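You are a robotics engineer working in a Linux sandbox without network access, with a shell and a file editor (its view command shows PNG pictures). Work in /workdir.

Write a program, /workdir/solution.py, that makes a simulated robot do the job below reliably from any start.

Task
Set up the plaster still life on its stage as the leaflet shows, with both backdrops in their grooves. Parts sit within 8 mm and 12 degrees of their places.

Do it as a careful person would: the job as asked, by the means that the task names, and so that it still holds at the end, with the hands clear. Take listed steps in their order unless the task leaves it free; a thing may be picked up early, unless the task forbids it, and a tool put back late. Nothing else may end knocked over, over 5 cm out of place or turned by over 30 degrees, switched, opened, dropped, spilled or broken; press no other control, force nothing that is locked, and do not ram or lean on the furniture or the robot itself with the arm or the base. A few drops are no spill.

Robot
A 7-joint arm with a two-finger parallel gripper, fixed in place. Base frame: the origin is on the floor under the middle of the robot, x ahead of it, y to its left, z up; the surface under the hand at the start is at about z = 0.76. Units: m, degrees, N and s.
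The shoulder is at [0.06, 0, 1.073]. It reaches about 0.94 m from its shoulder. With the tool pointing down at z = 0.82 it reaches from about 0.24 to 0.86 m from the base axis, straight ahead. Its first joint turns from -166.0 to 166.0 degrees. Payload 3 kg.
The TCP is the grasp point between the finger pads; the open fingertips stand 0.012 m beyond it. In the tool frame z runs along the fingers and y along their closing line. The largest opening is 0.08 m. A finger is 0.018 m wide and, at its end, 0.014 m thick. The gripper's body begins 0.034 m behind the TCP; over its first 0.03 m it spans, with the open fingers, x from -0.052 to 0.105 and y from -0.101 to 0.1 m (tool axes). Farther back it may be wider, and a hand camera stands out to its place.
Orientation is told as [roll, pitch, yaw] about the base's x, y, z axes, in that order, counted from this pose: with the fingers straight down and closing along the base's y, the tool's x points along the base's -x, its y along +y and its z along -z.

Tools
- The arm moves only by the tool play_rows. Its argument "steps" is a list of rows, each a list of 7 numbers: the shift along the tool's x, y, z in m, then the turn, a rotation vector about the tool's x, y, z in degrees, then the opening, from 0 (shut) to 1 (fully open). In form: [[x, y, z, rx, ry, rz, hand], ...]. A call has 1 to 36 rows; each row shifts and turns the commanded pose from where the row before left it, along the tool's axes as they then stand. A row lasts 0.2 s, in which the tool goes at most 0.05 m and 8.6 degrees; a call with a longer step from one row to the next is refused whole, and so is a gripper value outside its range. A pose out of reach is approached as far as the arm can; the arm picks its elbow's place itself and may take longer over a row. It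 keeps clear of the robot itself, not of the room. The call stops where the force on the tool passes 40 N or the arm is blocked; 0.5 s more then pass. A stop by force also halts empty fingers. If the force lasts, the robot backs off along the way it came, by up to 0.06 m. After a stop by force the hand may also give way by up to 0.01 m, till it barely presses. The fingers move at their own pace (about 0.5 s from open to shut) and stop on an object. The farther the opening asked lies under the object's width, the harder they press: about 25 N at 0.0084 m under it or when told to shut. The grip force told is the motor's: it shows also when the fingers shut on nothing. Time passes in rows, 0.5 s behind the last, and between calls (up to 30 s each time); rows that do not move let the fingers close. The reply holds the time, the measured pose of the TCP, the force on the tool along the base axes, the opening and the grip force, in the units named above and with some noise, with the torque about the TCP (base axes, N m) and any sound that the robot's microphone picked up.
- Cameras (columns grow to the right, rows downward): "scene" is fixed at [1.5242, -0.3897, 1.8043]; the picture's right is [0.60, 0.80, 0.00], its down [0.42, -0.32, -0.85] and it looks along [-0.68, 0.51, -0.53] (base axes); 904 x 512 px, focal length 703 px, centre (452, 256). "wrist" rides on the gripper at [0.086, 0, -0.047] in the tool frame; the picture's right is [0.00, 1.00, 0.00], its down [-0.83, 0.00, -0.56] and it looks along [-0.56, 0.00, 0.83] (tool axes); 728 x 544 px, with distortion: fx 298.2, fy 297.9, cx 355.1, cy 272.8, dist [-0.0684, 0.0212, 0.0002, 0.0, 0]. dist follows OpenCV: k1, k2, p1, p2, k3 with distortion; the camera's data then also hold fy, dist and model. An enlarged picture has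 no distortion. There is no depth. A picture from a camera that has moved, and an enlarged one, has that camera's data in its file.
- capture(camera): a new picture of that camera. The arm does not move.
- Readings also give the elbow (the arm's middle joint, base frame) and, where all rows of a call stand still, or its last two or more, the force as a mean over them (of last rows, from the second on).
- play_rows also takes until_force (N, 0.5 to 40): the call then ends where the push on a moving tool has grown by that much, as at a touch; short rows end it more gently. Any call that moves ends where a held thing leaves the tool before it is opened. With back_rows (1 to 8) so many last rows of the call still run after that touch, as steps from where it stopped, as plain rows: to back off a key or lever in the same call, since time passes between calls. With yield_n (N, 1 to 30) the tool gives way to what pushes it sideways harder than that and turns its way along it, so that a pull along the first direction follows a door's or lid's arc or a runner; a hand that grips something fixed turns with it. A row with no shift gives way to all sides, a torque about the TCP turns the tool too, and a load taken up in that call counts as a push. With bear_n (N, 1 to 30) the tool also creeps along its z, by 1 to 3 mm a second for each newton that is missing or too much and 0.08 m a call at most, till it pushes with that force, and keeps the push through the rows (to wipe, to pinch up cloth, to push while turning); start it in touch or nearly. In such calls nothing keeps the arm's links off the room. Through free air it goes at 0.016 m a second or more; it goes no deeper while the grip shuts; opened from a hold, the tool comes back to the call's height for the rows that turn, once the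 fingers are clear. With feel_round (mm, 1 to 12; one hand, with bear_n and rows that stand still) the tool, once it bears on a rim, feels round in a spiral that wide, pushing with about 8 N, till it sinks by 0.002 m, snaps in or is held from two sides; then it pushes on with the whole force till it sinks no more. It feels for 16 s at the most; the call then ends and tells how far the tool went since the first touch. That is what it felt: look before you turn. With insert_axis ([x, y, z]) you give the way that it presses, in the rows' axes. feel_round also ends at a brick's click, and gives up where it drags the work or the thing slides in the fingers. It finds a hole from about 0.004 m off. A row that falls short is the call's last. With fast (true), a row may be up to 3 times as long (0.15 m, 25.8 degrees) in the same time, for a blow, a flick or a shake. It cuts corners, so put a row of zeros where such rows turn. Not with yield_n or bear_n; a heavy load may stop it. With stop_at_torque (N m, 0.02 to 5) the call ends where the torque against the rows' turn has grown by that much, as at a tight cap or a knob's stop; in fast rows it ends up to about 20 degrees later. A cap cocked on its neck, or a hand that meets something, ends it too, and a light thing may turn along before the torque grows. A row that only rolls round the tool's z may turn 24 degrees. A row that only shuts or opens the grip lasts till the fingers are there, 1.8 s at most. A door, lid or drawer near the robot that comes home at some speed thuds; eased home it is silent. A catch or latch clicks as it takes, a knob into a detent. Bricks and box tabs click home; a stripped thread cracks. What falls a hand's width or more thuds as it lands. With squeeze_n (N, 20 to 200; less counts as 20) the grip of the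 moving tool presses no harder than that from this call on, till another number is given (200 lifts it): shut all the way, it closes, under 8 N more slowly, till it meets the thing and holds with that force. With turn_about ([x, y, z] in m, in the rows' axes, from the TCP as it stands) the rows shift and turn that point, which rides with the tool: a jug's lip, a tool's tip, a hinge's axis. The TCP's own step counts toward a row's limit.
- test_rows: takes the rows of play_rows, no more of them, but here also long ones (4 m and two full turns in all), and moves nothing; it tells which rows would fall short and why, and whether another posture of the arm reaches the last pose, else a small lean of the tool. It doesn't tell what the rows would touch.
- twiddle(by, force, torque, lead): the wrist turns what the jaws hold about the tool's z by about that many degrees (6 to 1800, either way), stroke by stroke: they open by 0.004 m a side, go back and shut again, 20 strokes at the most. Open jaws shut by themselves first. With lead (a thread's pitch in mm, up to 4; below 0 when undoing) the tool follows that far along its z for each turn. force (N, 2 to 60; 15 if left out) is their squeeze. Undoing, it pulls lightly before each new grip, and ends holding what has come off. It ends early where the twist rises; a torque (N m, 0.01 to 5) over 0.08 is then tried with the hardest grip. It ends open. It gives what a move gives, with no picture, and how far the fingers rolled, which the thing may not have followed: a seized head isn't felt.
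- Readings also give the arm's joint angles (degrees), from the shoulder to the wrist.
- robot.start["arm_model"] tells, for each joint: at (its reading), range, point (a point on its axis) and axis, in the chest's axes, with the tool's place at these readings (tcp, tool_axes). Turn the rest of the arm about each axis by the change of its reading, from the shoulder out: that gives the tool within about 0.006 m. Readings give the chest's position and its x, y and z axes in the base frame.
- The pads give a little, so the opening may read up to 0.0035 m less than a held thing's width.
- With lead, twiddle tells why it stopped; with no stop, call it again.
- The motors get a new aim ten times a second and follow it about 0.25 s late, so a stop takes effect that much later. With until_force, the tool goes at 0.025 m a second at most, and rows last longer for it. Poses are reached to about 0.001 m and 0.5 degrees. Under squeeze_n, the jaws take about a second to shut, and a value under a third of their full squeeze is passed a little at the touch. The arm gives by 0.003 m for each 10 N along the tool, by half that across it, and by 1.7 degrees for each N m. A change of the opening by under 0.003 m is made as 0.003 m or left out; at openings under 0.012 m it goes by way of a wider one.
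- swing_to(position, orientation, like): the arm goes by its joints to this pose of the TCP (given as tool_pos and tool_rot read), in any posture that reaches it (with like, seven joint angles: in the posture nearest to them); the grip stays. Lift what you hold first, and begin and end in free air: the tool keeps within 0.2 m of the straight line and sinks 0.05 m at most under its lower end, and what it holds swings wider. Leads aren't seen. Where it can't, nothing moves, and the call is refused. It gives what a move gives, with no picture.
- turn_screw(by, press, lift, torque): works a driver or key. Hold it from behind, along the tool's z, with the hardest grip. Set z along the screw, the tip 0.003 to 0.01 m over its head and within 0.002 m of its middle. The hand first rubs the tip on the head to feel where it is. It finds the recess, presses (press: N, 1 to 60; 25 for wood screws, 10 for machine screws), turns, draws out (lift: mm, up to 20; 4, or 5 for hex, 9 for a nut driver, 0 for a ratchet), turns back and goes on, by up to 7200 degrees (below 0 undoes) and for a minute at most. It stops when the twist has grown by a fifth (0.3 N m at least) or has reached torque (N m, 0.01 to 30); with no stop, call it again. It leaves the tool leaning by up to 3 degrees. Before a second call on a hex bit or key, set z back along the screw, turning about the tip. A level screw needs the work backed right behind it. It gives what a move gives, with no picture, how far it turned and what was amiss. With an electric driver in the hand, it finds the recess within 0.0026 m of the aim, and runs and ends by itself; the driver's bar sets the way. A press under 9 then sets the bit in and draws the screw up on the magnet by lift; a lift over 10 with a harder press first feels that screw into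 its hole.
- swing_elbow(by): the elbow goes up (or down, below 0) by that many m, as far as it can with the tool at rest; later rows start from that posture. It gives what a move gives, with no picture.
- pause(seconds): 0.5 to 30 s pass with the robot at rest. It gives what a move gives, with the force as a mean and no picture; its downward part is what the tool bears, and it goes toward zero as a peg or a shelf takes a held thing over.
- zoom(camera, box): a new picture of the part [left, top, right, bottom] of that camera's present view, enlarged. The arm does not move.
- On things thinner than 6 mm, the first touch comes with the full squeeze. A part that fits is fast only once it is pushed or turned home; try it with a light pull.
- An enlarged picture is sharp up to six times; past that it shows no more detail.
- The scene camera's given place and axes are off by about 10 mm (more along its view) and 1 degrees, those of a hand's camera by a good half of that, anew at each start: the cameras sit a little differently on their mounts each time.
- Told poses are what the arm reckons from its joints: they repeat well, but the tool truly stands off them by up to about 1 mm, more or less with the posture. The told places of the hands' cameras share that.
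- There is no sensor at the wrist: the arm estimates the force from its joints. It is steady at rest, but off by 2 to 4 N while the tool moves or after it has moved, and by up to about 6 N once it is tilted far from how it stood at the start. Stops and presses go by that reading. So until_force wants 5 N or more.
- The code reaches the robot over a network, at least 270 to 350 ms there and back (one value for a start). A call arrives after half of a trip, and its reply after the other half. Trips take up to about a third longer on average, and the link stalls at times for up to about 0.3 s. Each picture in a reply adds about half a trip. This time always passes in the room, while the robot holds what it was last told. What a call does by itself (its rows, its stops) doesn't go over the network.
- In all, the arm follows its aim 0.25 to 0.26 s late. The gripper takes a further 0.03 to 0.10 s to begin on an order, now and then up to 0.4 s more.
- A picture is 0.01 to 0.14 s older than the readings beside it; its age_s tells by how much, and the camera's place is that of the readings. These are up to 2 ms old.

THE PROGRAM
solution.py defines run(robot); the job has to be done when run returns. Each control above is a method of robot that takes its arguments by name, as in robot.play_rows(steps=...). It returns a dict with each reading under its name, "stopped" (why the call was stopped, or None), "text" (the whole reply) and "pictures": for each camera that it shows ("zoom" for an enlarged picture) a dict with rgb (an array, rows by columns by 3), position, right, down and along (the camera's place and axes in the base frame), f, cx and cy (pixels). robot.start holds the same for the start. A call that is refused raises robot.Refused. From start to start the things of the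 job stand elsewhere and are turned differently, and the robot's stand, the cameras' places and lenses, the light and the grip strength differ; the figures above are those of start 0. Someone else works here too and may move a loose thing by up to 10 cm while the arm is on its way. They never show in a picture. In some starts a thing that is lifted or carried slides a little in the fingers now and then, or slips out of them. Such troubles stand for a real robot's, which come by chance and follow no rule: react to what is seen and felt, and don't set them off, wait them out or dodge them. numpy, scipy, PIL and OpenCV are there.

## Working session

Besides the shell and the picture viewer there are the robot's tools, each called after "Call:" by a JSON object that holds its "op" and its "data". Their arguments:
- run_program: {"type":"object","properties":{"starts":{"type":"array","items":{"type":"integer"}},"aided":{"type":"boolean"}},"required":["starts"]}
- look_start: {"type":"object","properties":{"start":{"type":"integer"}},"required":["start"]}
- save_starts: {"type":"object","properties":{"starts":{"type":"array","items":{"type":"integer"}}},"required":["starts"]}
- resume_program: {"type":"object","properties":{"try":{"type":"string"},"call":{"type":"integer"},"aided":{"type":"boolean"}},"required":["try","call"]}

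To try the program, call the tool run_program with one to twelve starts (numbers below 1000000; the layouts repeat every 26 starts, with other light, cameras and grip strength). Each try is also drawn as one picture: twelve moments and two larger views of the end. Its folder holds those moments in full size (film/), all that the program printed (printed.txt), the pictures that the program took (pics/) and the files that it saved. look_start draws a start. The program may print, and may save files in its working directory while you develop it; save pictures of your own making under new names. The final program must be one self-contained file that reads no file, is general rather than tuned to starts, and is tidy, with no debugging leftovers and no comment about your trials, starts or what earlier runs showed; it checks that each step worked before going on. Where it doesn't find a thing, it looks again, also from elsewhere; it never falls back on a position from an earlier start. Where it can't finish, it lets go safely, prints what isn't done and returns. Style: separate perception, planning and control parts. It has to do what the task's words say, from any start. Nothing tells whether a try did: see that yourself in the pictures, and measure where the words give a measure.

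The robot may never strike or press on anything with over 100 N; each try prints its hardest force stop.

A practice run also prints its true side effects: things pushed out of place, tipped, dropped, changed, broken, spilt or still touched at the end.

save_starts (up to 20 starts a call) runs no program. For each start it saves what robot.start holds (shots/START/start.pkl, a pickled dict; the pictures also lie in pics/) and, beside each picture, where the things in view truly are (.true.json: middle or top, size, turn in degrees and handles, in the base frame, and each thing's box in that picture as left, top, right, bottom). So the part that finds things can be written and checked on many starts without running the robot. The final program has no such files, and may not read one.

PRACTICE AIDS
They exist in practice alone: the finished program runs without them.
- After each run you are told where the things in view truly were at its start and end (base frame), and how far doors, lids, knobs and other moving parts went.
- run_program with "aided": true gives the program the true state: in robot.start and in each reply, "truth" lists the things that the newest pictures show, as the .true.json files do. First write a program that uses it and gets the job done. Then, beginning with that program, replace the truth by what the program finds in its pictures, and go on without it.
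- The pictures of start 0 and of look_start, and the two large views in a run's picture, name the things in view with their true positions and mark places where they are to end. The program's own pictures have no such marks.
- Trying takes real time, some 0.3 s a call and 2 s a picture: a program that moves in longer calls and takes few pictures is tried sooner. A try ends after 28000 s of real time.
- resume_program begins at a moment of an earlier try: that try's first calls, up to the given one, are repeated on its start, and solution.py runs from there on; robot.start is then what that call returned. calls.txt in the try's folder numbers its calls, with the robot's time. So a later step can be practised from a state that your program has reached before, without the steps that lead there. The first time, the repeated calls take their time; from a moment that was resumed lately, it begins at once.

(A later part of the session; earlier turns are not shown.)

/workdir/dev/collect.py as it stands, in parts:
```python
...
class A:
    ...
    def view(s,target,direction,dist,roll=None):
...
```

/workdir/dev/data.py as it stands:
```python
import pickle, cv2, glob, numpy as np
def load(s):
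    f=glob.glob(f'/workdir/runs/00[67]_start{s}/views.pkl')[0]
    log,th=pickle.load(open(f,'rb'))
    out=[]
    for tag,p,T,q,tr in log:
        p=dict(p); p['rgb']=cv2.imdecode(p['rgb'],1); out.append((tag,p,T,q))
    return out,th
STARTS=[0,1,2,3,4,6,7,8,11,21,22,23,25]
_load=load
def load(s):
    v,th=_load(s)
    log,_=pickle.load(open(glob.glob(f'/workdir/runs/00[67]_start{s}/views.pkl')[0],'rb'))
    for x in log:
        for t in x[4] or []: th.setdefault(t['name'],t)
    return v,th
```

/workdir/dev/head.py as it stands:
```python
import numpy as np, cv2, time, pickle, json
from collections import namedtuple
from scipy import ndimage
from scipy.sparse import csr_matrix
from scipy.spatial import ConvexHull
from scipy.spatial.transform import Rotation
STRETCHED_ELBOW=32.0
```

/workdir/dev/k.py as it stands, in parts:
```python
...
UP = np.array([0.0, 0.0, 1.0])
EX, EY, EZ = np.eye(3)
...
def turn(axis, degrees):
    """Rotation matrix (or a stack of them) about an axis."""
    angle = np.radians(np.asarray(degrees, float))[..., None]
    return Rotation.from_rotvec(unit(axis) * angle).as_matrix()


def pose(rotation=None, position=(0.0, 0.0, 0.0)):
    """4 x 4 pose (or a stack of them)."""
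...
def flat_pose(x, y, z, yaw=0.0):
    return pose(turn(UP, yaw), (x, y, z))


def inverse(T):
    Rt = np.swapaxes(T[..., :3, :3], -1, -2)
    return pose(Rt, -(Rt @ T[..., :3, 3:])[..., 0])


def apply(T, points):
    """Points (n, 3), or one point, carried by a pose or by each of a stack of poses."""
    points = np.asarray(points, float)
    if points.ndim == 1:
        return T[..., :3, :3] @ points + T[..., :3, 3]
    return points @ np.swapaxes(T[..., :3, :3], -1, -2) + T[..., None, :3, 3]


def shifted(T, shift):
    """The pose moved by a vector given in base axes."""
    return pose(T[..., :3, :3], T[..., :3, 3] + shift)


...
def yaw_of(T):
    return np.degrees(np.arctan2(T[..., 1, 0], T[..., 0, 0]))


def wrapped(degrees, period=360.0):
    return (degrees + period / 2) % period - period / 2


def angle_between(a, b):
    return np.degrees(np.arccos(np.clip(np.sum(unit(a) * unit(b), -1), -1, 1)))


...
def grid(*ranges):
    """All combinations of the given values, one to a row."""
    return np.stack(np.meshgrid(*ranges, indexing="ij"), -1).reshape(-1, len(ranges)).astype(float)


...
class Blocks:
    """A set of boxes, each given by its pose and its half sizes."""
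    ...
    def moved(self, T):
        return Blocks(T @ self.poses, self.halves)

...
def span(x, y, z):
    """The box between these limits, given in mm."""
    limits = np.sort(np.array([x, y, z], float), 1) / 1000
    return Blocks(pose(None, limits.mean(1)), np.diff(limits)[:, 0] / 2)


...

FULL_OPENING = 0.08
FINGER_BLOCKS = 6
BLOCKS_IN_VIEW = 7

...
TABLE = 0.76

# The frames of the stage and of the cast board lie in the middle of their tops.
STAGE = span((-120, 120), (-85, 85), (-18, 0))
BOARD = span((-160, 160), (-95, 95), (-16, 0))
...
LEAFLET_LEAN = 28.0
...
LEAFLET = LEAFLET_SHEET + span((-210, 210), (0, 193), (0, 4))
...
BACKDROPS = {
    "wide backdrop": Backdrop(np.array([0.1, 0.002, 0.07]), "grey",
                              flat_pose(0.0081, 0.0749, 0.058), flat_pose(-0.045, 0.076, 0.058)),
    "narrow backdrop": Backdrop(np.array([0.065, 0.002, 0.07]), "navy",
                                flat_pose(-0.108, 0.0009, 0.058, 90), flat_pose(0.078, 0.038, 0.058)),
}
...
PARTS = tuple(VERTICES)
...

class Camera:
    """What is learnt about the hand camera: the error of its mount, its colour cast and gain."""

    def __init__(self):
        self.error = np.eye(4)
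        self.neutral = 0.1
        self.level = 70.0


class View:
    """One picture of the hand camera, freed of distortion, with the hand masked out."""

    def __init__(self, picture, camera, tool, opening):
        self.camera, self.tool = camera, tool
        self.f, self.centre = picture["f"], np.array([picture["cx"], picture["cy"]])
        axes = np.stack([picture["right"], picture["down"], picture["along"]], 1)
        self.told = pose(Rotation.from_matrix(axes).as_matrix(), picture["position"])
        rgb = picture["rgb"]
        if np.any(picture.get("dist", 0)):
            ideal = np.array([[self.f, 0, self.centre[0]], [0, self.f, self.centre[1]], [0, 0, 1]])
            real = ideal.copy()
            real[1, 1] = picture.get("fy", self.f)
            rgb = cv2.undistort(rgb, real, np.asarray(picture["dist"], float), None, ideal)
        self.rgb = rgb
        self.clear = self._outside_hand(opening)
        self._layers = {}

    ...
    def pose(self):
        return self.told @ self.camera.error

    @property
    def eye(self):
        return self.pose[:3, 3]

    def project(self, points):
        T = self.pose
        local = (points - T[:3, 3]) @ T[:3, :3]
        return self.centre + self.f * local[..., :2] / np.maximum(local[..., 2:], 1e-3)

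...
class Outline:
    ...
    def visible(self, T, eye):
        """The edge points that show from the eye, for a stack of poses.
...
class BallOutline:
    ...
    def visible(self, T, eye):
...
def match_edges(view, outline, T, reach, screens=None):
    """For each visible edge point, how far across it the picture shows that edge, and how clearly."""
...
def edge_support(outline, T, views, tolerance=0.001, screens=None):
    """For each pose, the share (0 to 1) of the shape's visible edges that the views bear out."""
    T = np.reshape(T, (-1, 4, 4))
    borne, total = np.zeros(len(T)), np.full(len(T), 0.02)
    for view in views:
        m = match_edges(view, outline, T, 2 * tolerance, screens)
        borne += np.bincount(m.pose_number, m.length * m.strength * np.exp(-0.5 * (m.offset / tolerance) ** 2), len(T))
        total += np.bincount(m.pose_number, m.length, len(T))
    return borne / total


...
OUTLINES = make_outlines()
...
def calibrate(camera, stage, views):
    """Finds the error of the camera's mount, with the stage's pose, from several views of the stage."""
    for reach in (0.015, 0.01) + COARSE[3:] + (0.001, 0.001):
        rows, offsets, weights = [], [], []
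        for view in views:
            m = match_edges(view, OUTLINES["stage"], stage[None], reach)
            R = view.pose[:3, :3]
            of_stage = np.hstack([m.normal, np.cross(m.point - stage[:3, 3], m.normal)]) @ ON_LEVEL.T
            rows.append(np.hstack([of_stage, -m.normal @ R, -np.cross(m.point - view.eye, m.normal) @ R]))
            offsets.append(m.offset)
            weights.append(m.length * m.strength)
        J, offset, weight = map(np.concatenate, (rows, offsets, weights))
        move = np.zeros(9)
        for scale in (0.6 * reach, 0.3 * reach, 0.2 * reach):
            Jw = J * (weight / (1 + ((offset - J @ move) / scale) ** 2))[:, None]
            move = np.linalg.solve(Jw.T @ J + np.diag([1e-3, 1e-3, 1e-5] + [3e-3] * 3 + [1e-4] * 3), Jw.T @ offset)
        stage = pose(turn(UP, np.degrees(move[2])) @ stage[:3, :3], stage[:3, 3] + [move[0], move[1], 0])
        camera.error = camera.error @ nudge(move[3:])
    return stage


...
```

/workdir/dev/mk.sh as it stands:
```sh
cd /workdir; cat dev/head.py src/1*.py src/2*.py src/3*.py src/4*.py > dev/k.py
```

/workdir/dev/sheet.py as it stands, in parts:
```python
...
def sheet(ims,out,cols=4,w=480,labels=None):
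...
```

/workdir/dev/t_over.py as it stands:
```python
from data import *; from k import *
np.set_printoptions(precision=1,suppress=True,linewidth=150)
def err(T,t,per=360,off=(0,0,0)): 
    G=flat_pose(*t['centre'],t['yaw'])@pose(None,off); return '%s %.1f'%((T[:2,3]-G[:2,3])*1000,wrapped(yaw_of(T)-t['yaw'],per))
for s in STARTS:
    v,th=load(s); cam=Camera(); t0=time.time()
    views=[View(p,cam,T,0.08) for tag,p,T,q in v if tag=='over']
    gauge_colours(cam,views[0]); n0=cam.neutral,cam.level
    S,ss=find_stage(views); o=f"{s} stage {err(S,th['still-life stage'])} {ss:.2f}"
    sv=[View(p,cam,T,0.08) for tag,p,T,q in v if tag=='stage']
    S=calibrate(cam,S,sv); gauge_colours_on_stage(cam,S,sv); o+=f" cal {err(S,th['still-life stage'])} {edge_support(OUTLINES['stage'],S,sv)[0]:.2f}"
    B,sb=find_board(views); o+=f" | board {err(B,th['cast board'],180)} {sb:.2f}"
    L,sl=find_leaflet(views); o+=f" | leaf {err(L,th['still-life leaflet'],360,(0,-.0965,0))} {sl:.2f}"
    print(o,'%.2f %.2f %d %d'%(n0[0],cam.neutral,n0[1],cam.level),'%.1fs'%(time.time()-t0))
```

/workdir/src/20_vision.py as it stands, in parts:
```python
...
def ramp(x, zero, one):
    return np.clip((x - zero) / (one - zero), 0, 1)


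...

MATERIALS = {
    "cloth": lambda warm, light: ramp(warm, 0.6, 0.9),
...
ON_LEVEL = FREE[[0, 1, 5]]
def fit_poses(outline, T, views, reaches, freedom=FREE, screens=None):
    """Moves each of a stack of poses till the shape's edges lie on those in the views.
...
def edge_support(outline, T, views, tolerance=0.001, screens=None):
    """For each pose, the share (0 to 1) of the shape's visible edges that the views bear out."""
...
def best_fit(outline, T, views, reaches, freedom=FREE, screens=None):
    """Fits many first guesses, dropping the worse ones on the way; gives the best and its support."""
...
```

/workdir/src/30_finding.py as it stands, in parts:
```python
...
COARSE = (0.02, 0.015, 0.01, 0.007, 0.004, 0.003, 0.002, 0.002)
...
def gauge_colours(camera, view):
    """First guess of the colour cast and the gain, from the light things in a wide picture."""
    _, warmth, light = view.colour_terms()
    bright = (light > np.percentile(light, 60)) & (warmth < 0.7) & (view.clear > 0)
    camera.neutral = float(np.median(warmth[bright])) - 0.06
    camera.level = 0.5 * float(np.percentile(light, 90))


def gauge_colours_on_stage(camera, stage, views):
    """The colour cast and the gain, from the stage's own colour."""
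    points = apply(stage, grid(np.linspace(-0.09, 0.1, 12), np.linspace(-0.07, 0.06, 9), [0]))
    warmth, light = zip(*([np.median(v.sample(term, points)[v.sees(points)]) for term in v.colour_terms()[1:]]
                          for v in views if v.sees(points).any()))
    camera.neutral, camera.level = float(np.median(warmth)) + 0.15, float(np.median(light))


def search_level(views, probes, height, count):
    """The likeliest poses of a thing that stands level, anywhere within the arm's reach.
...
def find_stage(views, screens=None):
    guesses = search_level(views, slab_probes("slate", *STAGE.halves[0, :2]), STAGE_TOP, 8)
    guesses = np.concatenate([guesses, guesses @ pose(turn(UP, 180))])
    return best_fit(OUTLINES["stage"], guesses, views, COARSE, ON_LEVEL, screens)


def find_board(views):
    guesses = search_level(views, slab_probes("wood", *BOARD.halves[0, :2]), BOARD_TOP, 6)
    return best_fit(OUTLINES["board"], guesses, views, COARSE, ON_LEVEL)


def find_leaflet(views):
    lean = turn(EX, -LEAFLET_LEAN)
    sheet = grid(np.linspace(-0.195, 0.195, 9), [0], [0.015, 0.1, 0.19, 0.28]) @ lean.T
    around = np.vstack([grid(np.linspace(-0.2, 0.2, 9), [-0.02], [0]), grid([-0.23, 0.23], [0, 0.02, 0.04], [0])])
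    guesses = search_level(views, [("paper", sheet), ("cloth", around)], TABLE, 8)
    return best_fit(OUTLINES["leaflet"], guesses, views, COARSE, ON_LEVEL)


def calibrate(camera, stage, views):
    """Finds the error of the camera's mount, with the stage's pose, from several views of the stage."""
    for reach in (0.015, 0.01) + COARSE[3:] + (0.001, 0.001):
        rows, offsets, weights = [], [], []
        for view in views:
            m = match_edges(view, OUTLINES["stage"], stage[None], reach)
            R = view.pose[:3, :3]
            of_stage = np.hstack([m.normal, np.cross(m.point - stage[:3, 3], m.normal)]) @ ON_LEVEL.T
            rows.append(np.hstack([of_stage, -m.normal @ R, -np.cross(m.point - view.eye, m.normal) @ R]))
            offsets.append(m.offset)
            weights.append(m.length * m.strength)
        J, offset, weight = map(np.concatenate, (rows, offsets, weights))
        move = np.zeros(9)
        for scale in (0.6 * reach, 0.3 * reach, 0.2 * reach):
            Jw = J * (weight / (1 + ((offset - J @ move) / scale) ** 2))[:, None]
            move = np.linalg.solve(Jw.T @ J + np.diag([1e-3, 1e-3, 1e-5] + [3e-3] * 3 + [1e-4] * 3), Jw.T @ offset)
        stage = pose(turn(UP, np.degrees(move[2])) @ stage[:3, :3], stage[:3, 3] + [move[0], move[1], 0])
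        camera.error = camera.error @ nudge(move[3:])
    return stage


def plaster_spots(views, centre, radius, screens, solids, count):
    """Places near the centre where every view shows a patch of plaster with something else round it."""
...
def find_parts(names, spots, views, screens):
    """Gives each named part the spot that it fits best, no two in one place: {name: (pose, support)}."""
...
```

```bash
cd /workdir/dev; python3 - <<'EOF'
from data import *; from k import *
np.set_printoptions(precision=2,suppress=True,linewidth=150)
for s in (0,21):
    v,th=load(s); cam=Camera()
    for tag,p,T,q in v[:12]:
        x=View(p,cam,T,.08); M=inverse(T)@x.told
        print(tag,M[:3,3]*1000,Rotation.from_matrix(M[:3,:3]).as_euler('xyz',degrees=True),T[:3,2],p['age_s'])
EOF
```

```text
over [ 84.56   0.43 -45.03] [-34.16  -0.07  90.11] [ 0.01  0.03 -1.  ] 0.048
over [ 84.95   1.26 -44.87] [-34.3   -0.17  89.95] [-0.13 -0.07 -0.99] 0.018
stage [ 85.28   1.03 -44.42] [-34.27  -0.01  89.97] [ 0.07  0.12 -0.99] 0.026
stage [ 85.22  -0.92 -44.31] [-34.29  -0.06  89.87] [ 0.15  0.69 -0.7 ] 0.018
stage [ 83.94  -1.19 -45.68] [-34.24  -0.05  90.  ] [ 0.69  0.05 -0.72] 0.05
stage [ 85.07  -0.95 -45.25] [-34.1    0.25  90.13] [ 0.29  0.2  -0.93] 0.021
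stage [ 84.96  -0.31 -44.58] [-34.22   0.04  89.91] [ 0.17  0.39 -0.91] 0.036
board [ 86.11  -1.6  -45.47] [-34.15   0.15  89.92] [ 0.17  0.01 -0.99] 0.023
board [ 85.36  -1.51 -45.24] [-34.07   0.07  89.93] [ 0.05  0.08 -1.  ] 0.021
board [ 85.08  -1.72 -44.79] [-34.23   0.14  89.81] [ 0.03  0.11 -0.99] 0.029
board [ 84.79   0.85 -44.92] [-34.23  -0.07  89.89] [ 0.04  0.03 -1.  ] 0.039
board [ 86.03   1.03 -44.73] [-34.26   0.05  89.85] [-0.07  0.06 -1.  ] 0.035
over [ 87.52   0.85 -44.47] [-34.22  -0.06  90.25] [ 0.01  0.03 -1.  ] 0.043
over [ 86.91  -0.1  -44.08] [-34.28  -0.19  90.08] [-0.13 -0.07 -0.99] 0.04
stage [ 87.81   0.77 -45.07] [-34.22   0.    90.11] [ 0.12  0.07 -0.99] 0.044
stage [ 83.18  -1.91 -46.3 ] [-34.34   0.14  89.91] [ 0.1   0.7  -0.71] 0.031
stage [ 82.62   0.92 -46.36] [-34.24   0.07  90.19] [ 0.68  0.15 -0.72] 0.041
stage [ 82.01  -0.12 -45.56] [-34.24   0.32  90.15] [ 0.48  0.49 -0.73] 0.022
stage [ 83.88   1.88 -46.22] [-34.14   0.02  90.01] [ 0.3   0.42 -0.86] 0.03
board [ 83.07  -0.77 -45.66] [-34.22   0.09  90.18] [ 0.14  0.41 -0.9 ] 0.029
board [ 83.83   1.06 -44.9 ] [-34.13   0.12  89.98] [-0.    0.31 -0.95] 0.023
board [ 85.36   1.99 -44.92] [-34.21   0.08  89.93] [-0.08  0.24 -0.97] 0.044
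board [ 87.25  -1.   -44.66] [-34.2   -0.04  89.88] [-0.05  0.14 -0.99] 0.022
board [ 86.88  -1.87 -44.72] [-34.17  -0.02  89.9 ] [-0.04  0.12 -0.99] 0.044
```

```bash
cd /workdir/dev; python3 - <<'EOF'
from data import *; from k import *
np.set_printoptions(precision=2,suppress=True,linewidth=170)
for s in STARTS[:13]:
    v,th=load(s); cam=Camera(); A=[];b=[];r=[]
    for tag,p,T,q in v:
        x=View(p,cam,T,.08); A.append(np.hstack([T[:3,:3],np.eye(3)])); b.append(x.told[:3,3]-T[:3,3])
        r.append(Rotation.from_matrix(x.told[:3,:3]@(T[:3,:3]@Rotation.from_euler('xyz',[-34.2,0,90],degrees=True).as_matrix()).T).as_rotvec(degrees=True))
    A=np.vstack(A);b=np.concatenate(b)*1000; r=np.concatenate(r)
    m=np.linalg.lstsq(A,b,rcond=None)[0]; n=np.linalg.lstsq(A,r,rcond=None)[0]
    print(s,m,'rms %.2f'%np.std(A@m-b),n,'rms %.3f'%np.std(A@n-r))
EOF
```

```text
0 [ 85.67  -0.18 -47.04  -0.3    1.37  -2.08] rms 0.23 [-0.07 -0.03  0.19 -0.06 -0.11  0.23] rms 0.075
1 [ 85.53  -0.18 -47.04   0.9   -0.97  -1.86] rms 0.33 [-0.04 -0.02  0.05  0.    0.07  0.05] rms 0.064
2 [ 85.61   0.14 -47.38   0.67  -1.12  -1.92] rms 0.29 [-0.05  0.02  0.1   0.04 -0.07  0.03] rms 0.066
3 [ 85.86  -0.11 -47.37   0.73  -0.82  -1.92] rms 0.19 [-0.   -0.02 -0.02  0.07 -0.07  0.12] rms 0.083
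4 [ 85.69   0.09 -47.02   1.36   0.9   -2.17] rms 0.32 [-0.02 -0.    0.13 -0.   -0.06  0.08] rms 0.065
6 [ 85.96  -0.1  -47.2   -0.02  -1.34  -1.95] rms 0.31 [-0.04 -0.02  0.06 -0.05 -0.05  0.13] rms 0.096
7 [ 85.73   0.   -47.18  -0.83   1.24  -2.37] rms 0.24 [-0.02 -0.01  0.09 -0.02 -0.05  0.02] rms 0.081
8 [ 85.54   0.03 -47.08  -0.71  -1.61  -2.5 ] rms 0.30 [-0.03 -0.02  0.09  0.    0.01  0.13] rms 0.066
11 [ 85.74   0.02 -47.    -0.18  -1.49  -1.64] rms 0.30 [-0.05 -0.   -0.    0.07 -0.09  0.05] rms 0.084
21 [ 85.67  -0.04 -47.2   -1.38  -1.15  -2.69] rms 0.26 [-0.03 -0.02  0.01 -0.04 -0.05 -0.07] rms 0.094
22 [ 85.7   -0.02 -47.11   0.48  -0.91  -1.63] rms 0.31 [ 0.01 -0.02 -0.03 -0.03 -0.01 -0.05] rms 0.056
23 [ 85.73  -0.07 -47.23   0.47  -1.15  -1.86] rms 0.22 [-0.03  0.01 -0.01  0.   -0.02  0.04] rms 0.081
25 [ 85.79  -0.13 -47.36  -0.75  -1.25  -2.54] rms 0.26 [-0.02  0.01  0.05 -0.   -0.07  0.1 ] rms 0.071
```

```bash
cd /workdir; python3 - <<'EOF'
p='/workdir/src/20_vision.py'; s=open(p).read()
a=s.index('class Camera:'); b=s.index('class View:')
s=s[:a]+'''def told_pose(picture):
    axes = np.stack([picture["right"], picture["down"], picture["along"]], 1)
    return pose(Rotation.from_matrix(axes).as_matrix(), picture["position"])


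class Camera:
    """What is learnt about the hand camera.

    Its told poses are the tool's pose times the mount, plus a shift in base axes; truly it sits off
    the mount by the error. Neutral is the warmth of white, level the brightness of the stage."""

    def __init__(self, picture, tool):
        told = told_pose(picture)
        self.mount = pose(tool[:3, :3].T @ told[:3, :3], CAMERA_PLACE)
        self.shift = told[:3, 3] - apply(tool, CAMERA_PLACE)
        self.error = np.eye(4)
        self.neutral, self.level = 0.1, 70.0
        self.f, self.centre = picture["f"], np.array([picture["cx"], picture["cy"]])
        self.size = np.array(picture["rgb"].shape[1::-1])

    def learn_mount(self, views):
        """Tells the mount from the shift, given views with the tool turned in different ways."""
        A = np.vstack([np.hstack([v.tool[:3, :3], np.eye(3)]) for v in views] + [0.3 * np.eye(3, 6)])
        b = np.concatenate([v.told[:3, 3] - v.tool[:3, 3] for v in views] + [0.3 * CAMERA_PLACE])
        place, self.shift = np.split(np.linalg.lstsq(A, b, rcond=None)[0], 2)
        spin = Rotation.from_matrix([v.tool[:3, :3].T @ v.told[:3, :3] for v in views]).mean()
        self.mount = pose(spin.as_matrix(), place)


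'''+s[b:]
s=s.replace('''        axes = np.stack([picture["right"], picture["down"], picture["along"]], 1)
        self.told = pose(Rotation.from_matrix(axes).as_matrix(), picture["position"])
        rgb =''','''        self.told = told_pose(picture)
        rgb =''')
s=s.replace('''        return self.told @ self.camera.error

''','''        return shifted(self.told, -self.camera.shift) @ self.camera.error

    @property
    def tool_then(self):
        """The tool's pose at the moment of the picture."""
        return shifted(self.told, -self.camera.shift) @ inverse(self.camera.mount)

''')
s=s.replace('''        m = match_edges(view, outline, T, 2 * tolerance, screens)
        borne += np.bincount(m.pose_number, m.length * m.strength * np.exp(-0.5 * (m.offset / tolerance) ** 2), len(T))
''','''        slack = max(tolerance, np.linalg.norm(T[0, :3, 3] - view.eye) / view.f)
        m = match_edges(view, outline, T, 2 * slack, screens)
        borne += np.bincount(m.pose_number, m.length * m.strength * np.exp(-0.5 * (m.offset / slack) ** 2), len(T))
''')
open(p,'w').write(s)
p='/workdir/src/15_things.py'; s=open(p).read()
s=s.replace('FULL_OPENING = 0.08\n','FULL_OPENING = 0.08\nCAMERA_PLACE = np.array([0.086, 0.0, -0.047])\n')
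open(p,'w').write(s)
p='/workdir/src/30_finding.py'; s=open(p).read()
s=s.replace('''views of the stage."""
    for reach''','''views of the stage."""
    camera.learn_mount(views)
    for reach''')
open(p,'w').write(s)
EOF
sh dev/mk.sh; cd dev; sed -i 's/cam=Camera()/cam=Camera(v[0][1],v[0][2])/' t_over.py
cat > draw.py <<'EOF'
from k import *
def draw(view,items,scale=1,im=None):
    im=cv2.resize(view.rgb[:,:,::-1].copy(),None,fx=scale,fy=scale,interpolation=cv2.INTER_CUBIC) if im is None else im
    for o,T,c in items:
        k,p,n,l,kind=o.visible(T[None],view.eye)
        for u in (view.project(p)+.5)*scale-.5:
            if np.abs(u).max()<5000: cv2.circle(im,tuple(int(x*16) for x in u),16,c,-1,cv2.LINE_AA,4)
    return im
EOF
cat >> t_over.py <<'EOF'
    if s in (7,21,25):
        from draw import draw
        ims=globals().get('ims',[])+[draw(x,[(OUTLINES['board'],B,(255,0,0)),(OUTLINES['leaflet'],L,(0,0,255)),(OUTLINES['leaflet'],flat_pose(*th['still-life leaflet']['centre'][:2],.76,th['still-life leaflet']['yaw'])@pose(None,(0,-.0965,0)),(0,255,0))]) for x in views]
from sheet import sheet
sheet(ims,'s.png',3,640)
EOF
python3 t_over.py
```

```text
0 stage [-16.7  -7.5] 0.2 0.40 cal [-1.3 -0.2] 0.3 0.74 | board [-0.5 -1.3] -0.1 0.36 | leaf [-0.1  0.2] 0.2 0.49 0.17 0.14 77 73 4.3s
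1 stage [3.8 4.4] 0.3 0.39 cal [-1.1  1.6] 0.1 0.72 | board [-1.6  1.8] 0.1 0.29 | leaf [-0.   1.4] 0.1 0.49 0.12 0.11 77 73 3.1s
2 stage [1.9 3.4] 0.1 0.54 cal [0.  1.8] 0.2 0.79 | board [1.  2.8] 0.7 0.37 | leaf [-0.   2.4] 0.2 0.45 0.05 0.05 80 84 3.2s
3 stage [ 8.8 10.4] 0.1 0.38 cal [-1.1 -0.4] -0.0 0.73 | board [0.5 3.7] 1.2 0.27 | leaf [-1.2  2.8] 0.5 0.53 0.11 0.10 89 80 3.1s
4 stage [ 4.8 -0. ] -0.3 0.37 cal [ 0.3 -0.1] -0.6 0.72 | board [0.3 1.2] -0.6 0.30 | leaf [1.6 4.7] -0.4 0.34 0.10 0.09 68 65 4.1s
6 stage [-2.6 -7.4] -0.4 0.64 cal [-0.   0.2] -0.6 0.77 | board [ 3.5 -3.2] 0.3 0.39 | leaf [ 1.5 -0.7] -0.1 0.38 0.19 0.12 61 59 4.6s
7 stage [-0.5 -0.9] -0.3 0.54 cal [ 0.3 -0.3] -0.4 0.74 | board [2.2 2.7] -0.6 0.29 | leaf [639.7 107.3] 86.3 0.24 0.11 0.09 74 72 2.9s
8 stage [-3.  -1.5] 0.4 0.53 cal [-1.   0.2] 0.2 0.74 | board [ 2.7 -1.4] -0.3 0.32 | leaf [320.6 -67.2] 70.7 0.21 0.14 0.08 64 66 2.5s
11 stage [ 3.9 12.1] 0.1 0.50 cal [1.7 2.5] -0.0 0.72 | board [0.  1.1] 0.1 0.28 | leaf [0.3 2. ] 0.1 0.46 0.03 -0.04 62 63 2.8s
21 stage [-6.6 -7.1] 0.1 0.49 cal [0.6 0.3] -0.2 0.75 | board [0.4 0.2] 0.3 0.29 | leaf [636.7 134.4] 86.4 0.26 0.15 0.12 66 62 3.0s
22 stage [ 3.7 -4.8] -0.6 0.55 cal [0.5 0.4] -0.0 0.76 | board [1.1 0.2] -0.1 0.30 | leaf [2.4 1.4] 0.2 0.46 0.10 0.09 69 68 4.2s
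23 stage [ 6.2 -4.7] -0.5 0.62 cal [0.9 0.2] -0.4 0.76 | board [ 2.  -1.4] -0.3 0.32 | leaf [1.4 1.2] -0.5 0.39 0.18 0.16 77 80 3.1s
25 stage [-10.1   2.7] 0.6 0.44 cal [-0.5  0.9] 0.4 0.74 | board [0.3 1.9] 0.2 0.28 | leaf [-2.1  4.1] -0.7 0.40 0.07 0.06 65 66 3.7s
```

View /workdir/dev/s.png

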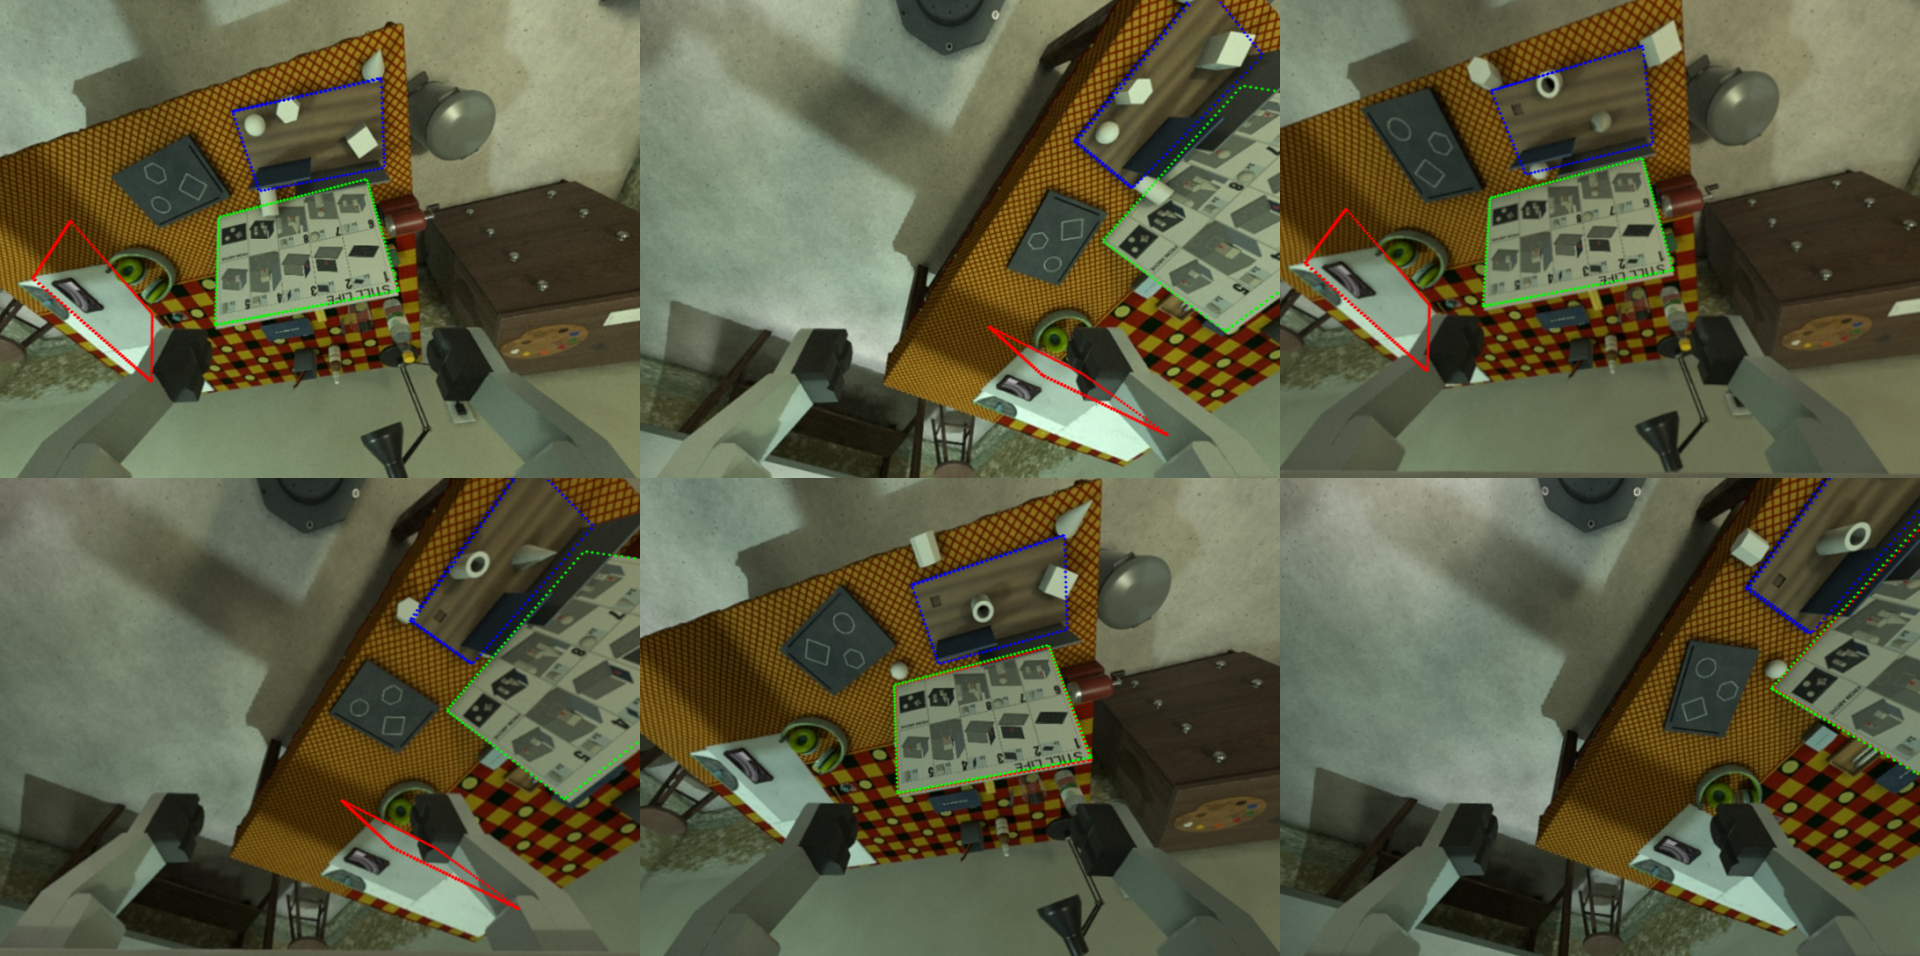

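```bash
cd /workdir; python3 - <<'EOF'
p='/workdir/src/20_vision.py'; s=open(p).read()
s=s.replace('''MATERIALS = {''','''def printed(warm, light):
    """Colourless and full of fine detail."""
    plain = ramp(np.abs(warm), 0.35, 0.2)
    detail = np.abs(light - cv2.GaussianBlur(light, (0, 0), 2.5)) * cv2.erode(plain, np.ones((5, 5)))
    return plain * ramp(cv2.GaussianBlur(detail, (0, 0), 6), 0.03, 0.08)


MATERIALS = {
    "print": printed,''')
open(p,'w').write(s)
p='/workdir/src/30_finding.py'; s=open(p).read()
a=s.index('def find_leaflet'); b=s.index('def calibrate')
s=s[:a]+'''def find_leaflet(views):
    lean = turn(EX, -LEAFLET_LEAN)
    sheet = grid(np.linspace(-0.19, 0.19, 9), [0], [0.03, 0.09, 0.15, 0.21, 0.27]) @ lean.T
    around = np.vstack([grid(np.linspace(-0.2, 0.2, 9), [0], [-0.02, 0.325]),
                        grid([-0.235, 0.235], [0], [0.03, 0.09, 0.15, 0.21, 0.27])]) @ lean.T
    guesses = search_level(views, [("print", sheet), ("cloth", around)], TABLE, 12)
    return best_fit(OUTLINES["leaflet"], guesses, views, (0.04, 0.03) + COARSE, ON_LEVEL)


def find_backdrop_on_board(name, board, views):
    """The board's pose the right way round, the backdrop's pose in its groove there, and its support."""
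    boards = board @ pose(turn(UP, [0, 180]))
    guesses = fit_poses(OUTLINES[name], boards @ BACKDROPS[name].on_board, views, COARSE[2:])
    support = edge_support(OUTLINES[name], guesses, views)
    best = np.argmax(support)
    return boards[best], guesses[best], support[best]


'''+s[b:]
open(p,'w').write(s)
EOF
sh dev/mk.sh; cd dev; cat > t_parts.py <<'EOF'
from data import *; from k import *; from draw import draw; from sheet import sheet
import sys
np.set_printoptions(precision=1,suppress=True,linewidth=150)
def err(T,t,per=360,off=(0,0,0)): 
    G=flat_pose(*t['centre'],t['yaw'])@pose(None,off); return '%s %.1f'%((T[:2,3]-G[:2,3])*1000,wrapped(yaw_of(T)-t['yaw'],per))
ims=[]
for s in [int(a) for a in sys.argv[1:]] or STARTS:
    v,th=load(s); cam=Camera(v[0][1],v[0][2]); t0=time.time()
    ov=[View(p,cam,T,0.08) for tag,p,T,q in v if tag=='over']
    gauge_colours(cam,ov[0]); S,ss=find_stage(ov)
    sv=[View(p,cam,T,0.08) for tag,p,T,q in v if tag=='stage']
    S=calibrate(cam,S,sv); gauge_colours_on_stage(cam,S,sv)
    B,sb=find_board(ov); L,sl=find_leaflet(ov)
    bv=[View(p,cam,T,0.08) for tag,p,T,q in v if tag=='board']
    B=fit_poses(OUTLINES['board'],B,bv,COARSE[2:],ON_LEVEL)[0]
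    B,N,sn=find_backdrop_on_board('narrow backdrop',B,bv); _,W,sw=find_backdrop_on_board('wide backdrop',B,bv)
    print(s,'board',err(B,th['cast board']),'leaf',err(L,th['still-life leaflet'],360,(0,-.0965,0)),'%.2f'%sl,'N',(inverse(B)@N)[:3,3]*1000,'%.2f'%sn,'W',(inverse(B)@W)[:3,3]*1000,'%.2f'%sw,'%.1fs'%(time.time()-t0))
    scr=Blocks([N,W],[BACKDROPS['narrow backdrop'].half,BACKDROPS['wide backdrop'].half])
    solids=scr+LEAFLET.moved(L)+span((-210,210),(90,200),(0,150)).moved(L)+STAGE.moved(S)+BOARD.moved(B)
    t0=time.time(); spots=plaster_spots(bv,B[:3,3],0.36,scr,solids,10); t1=time.time()
    found,fits=find_parts(PARTS,spots,bv,scr)
    o='   '
    for n in PARTS:
        T,sup=found[n]; t=th['plaster '+n]; c=np.array(t['centre']); tilt=angle_between(T[:3,2],UP)
        rank=np.argmin(np.linalg.norm(spots-c,axis=1))
        rival=max([f[2] for f in fits if (f[0]==n)!=(np.linalg.norm(f[1][:3,3]-c)<0.03)])
        o+='%s #%d %.1fmm t%d/%d %.2f(%.2f) | '%(n,rank,np.linalg.norm(T[:3,3]-c)*1000,tilt,t['tilt'],sup,rival)
    print(o,'%.1f %.1fs'%(t1-t0,time.time()-t1))
    ims+=[draw(x,[(OUTLINES[n],found[n][0],(0,0,255)) for n in PARTS]+[(OUTLINES['board'],B,(255,0,0)),(OUTLINES['wide backdrop'],W,(0,255,0)),(OUTLINES['narrow backdrop'],N,(0,255,0))]) for x in bv[2:4]]
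sheet(ims[:6],'s.png',3,640)
EOF
python3 t_parts.py
```

```text
0 board [-0.3 -0.4] -0.1 leaf [-0.1  0.2] 0.2 0.49 N [78.1 38.7 57.2] 0.52 W [-45.2  77.2  57. ] 0.43 7.0s
   cube #2 0.4mm t0/0 0.66(0.25) | tube #7 0.8mm t0/0 0.69(0.40) | cone #5 0.7mm t104/105 0.60(0.49) | ball #1 0.3mm t0/0 0.77(0.47) | prism #0 0.6mm t0/0 0.57(0.47) |  0.7 17.4s
1 board [-0.8  1.7] -0.0 leaf [-0.   1.4] 0.1 0.49 N [78.8 38.3 57.6] 0.48 W [-44.9  76.4  57.4] 0.38 5.2s
   cube #2 0.9mm t21/22 0.62(0.24) | tube #5 0.9mm t89/90 0.62(0.33) | cone #3 0.8mm t104/105 0.59(0.46) | ball #1 0.8mm t0/0 0.73(0.42) | prism #0 1.2mm t0/0 0.59(0.42) |  0.7 17.7s
2 board [0.  1.3] 0.7 leaf [-0.   2.4] 0.2 0.45 N [77.9 38.2 58.3] 0.56 W [-44.9  76.4  58.1] 0.47 4.8s
   cube #2 1.1mm t24/25 0.63(0.36) | tube #5 220.9mm t28/0 0.26(0.29) | cone #3 151.6mm t22/0 0.51(0.51) | ball #0 1.2mm t0/0 0.77(0.33) | prism #1 0.7mm t0/0 0.64(0.35) |  0.7 17.1s
3 board [ 0.5 -0.3] 0.7 leaf [-1.2  2.8] 0.5 0.53 N [77.4 38.4 58.5] 0.50 W [-45.6  76.5  58.5] 0.35 4.2s
   cube #2 0.8mm t0/0 0.66(0.28) | tube #4 1.5mm t89/90 0.59(0.31) | cone #1 1.8mm t0/0 0.73(0.51) | ball #0 1.5mm t0/139 0.73(0.61) | prism #3 0.7mm t0/0 0.59(0.38) |  0.6 17.0s
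4 board [ 0.4 -0.7] -0.5 leaf [2.3 3.1] 0.1 0.37 N [78.4 38.3 58.5] 0.52 W [-44.9  76.8  58.6] 0.47 4.7s
   cube #1 0.7mm t0/0 0.58(0.24) | tube #3 1.2mm t90/90 0.59(0.35) | cone #2 1.5mm t22/22 0.63(0.52) | ball #0 1.2mm t0/153 0.69(0.30) | prism #5 0.9mm t89/90 0.58(0.28) |  0.7 15.9s
6 board [ 0.9 -0. ] 0.2 leaf [1.3 0.7] -0.5 0.37 N [78.4 38.1 57.8] 0.58 W [-45.   76.4  58. ] 0.42 4.0s
   cube #2 1.4mm t0/0 0.58(0.23) | tube #7 1.1mm t0/0 0.77(0.39) | cone #0 1.9mm t0/0 0.69(0.49) | ball #1 1.3mm t0/0 0.75(0.51) | prism #3 0.8mm t90/90 0.65(0.36) |  0.6 16.6s
7 board [0.8 1. ] -0.3 leaf [-1.6  7. ] -1.9 0.38 N [78.1 38.5 57.7] 0.51 W [-44.7  76.5  57.5] 0.41 4.5s
   cube #3 0.5mm t0/0 0.68(0.25) | tube #4 1.1mm t55/55 0.62(0.34) | cone #0 1.0mm t26/25 0.71(0.49) | ball #2 0.3mm t0/0 0.73(0.42) | prism #1 0.6mm t0/0 0.54(0.42) |  0.7 15.9s
8 board [-0.6 -0. ] -0.3 leaf [0.8 2.3] -0.4 0.36 N [78.4 38.5 58.3] 0.57 W [-45.3  77.6  53.6] 0.35 4.1s
   cube #2 1.1mm t0/0 0.64(0.28) | tube #5 0.8mm t0/0 0.74(0.38) | cone #0 2.0mm t26/26 0.73(0.53) | ball #1 0.8mm t0/0 0.83(0.34) | prism #3 1.0mm t90/90 0.61(0.38) |  0.6 15.0s
11 board [-0.5  1.8] 0.0 leaf [0.3 2. ] 0.1 0.46 N [78.1 38.4 58.3] 0.47 W [-45.   76.6  58.2] 0.37 3.1s
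   cube #3 1.6mm t0/90 0.56(0.25) | tube #4 247.6mm t29/0 0.18(0.28) | cone #0 2.3mm t0/0 0.60(0.49) | ball #1 1.3mm t0/123 0.69(0.43) | prism #2 1.5mm t0/0 0.58(0.40) |  0.5 16.0s
21 board [1.3 0.9] 0.3 leaf [0.3 1.2] -0.1 0.46 N [77.9 38.6 57.3] 0.50 W [-46.2  76.7  57.2] 0.39 5.2s
   cube #1 1.4mm t21/21 0.52(0.24) | tube #3 301.3mm t65/0 0.23(0.23) | cone #0 1.3mm t0/0 0.56(0.40) | ball #2 1.9mm t0/0 0.63(0.39) | prism #3 1.4mm t21/22 0.55(0.31) |  0.7 16.9s
22 board [0.6 0.5] -0.2 leaf [2.3 1.4] 0.2 0.45 N [78.5 38.3 58.1] 0.58 W [-44.8  73.9  64.8] 0.43 4.3s
   cube #2 0.4mm t26/27 0.69(0.23) | tube #6 0.7mm t0/0 0.76(0.42) | cone #0 1.2mm t24/23 0.74(0.49) | ball #4 1.3mm t0/79 0.71(0.44) | prism #1 0.9mm t0/0 0.62(0.44) |  0.5 13.8s
23 board [1.3 0.1] -0.1 leaf [1.4 1.3] -0.5 0.39 N [78.1 37.9 57.7] 0.54 W [-45.1  76.2  57.5] 0.45 4.0s
   cube #3 1.1mm t0/90 0.62(0.31) | tube #6 1.3mm t91/91 0.59(0.39) | cone #2 0.4mm t104/105 0.60(0.46) | ball #0 0.5mm t0/0 0.72(0.42) | prism #1 0.6mm t0/0 0.67(0.42) |  0.5 13.9s
25 board [ 0.1 -0.3] 0.2 leaf [-1.7  3.7] -0.5 0.41 N [77.9 37.9 57.8] 0.54 W [-45.2  76.9  57.8] 0.45 4.4s
   cube #1 0.8mm t0/0 0.75(0.53) | tube #1 362.6mm t53/0 0.47(0.47) | cone #0 1.2mm t26/26 0.72(0.54) | ball #2 0.8mm t0/94 0.61(0.38) | prism #3 0.6mm t90/90 0.60(0.39) |  0.7 14.1s
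```

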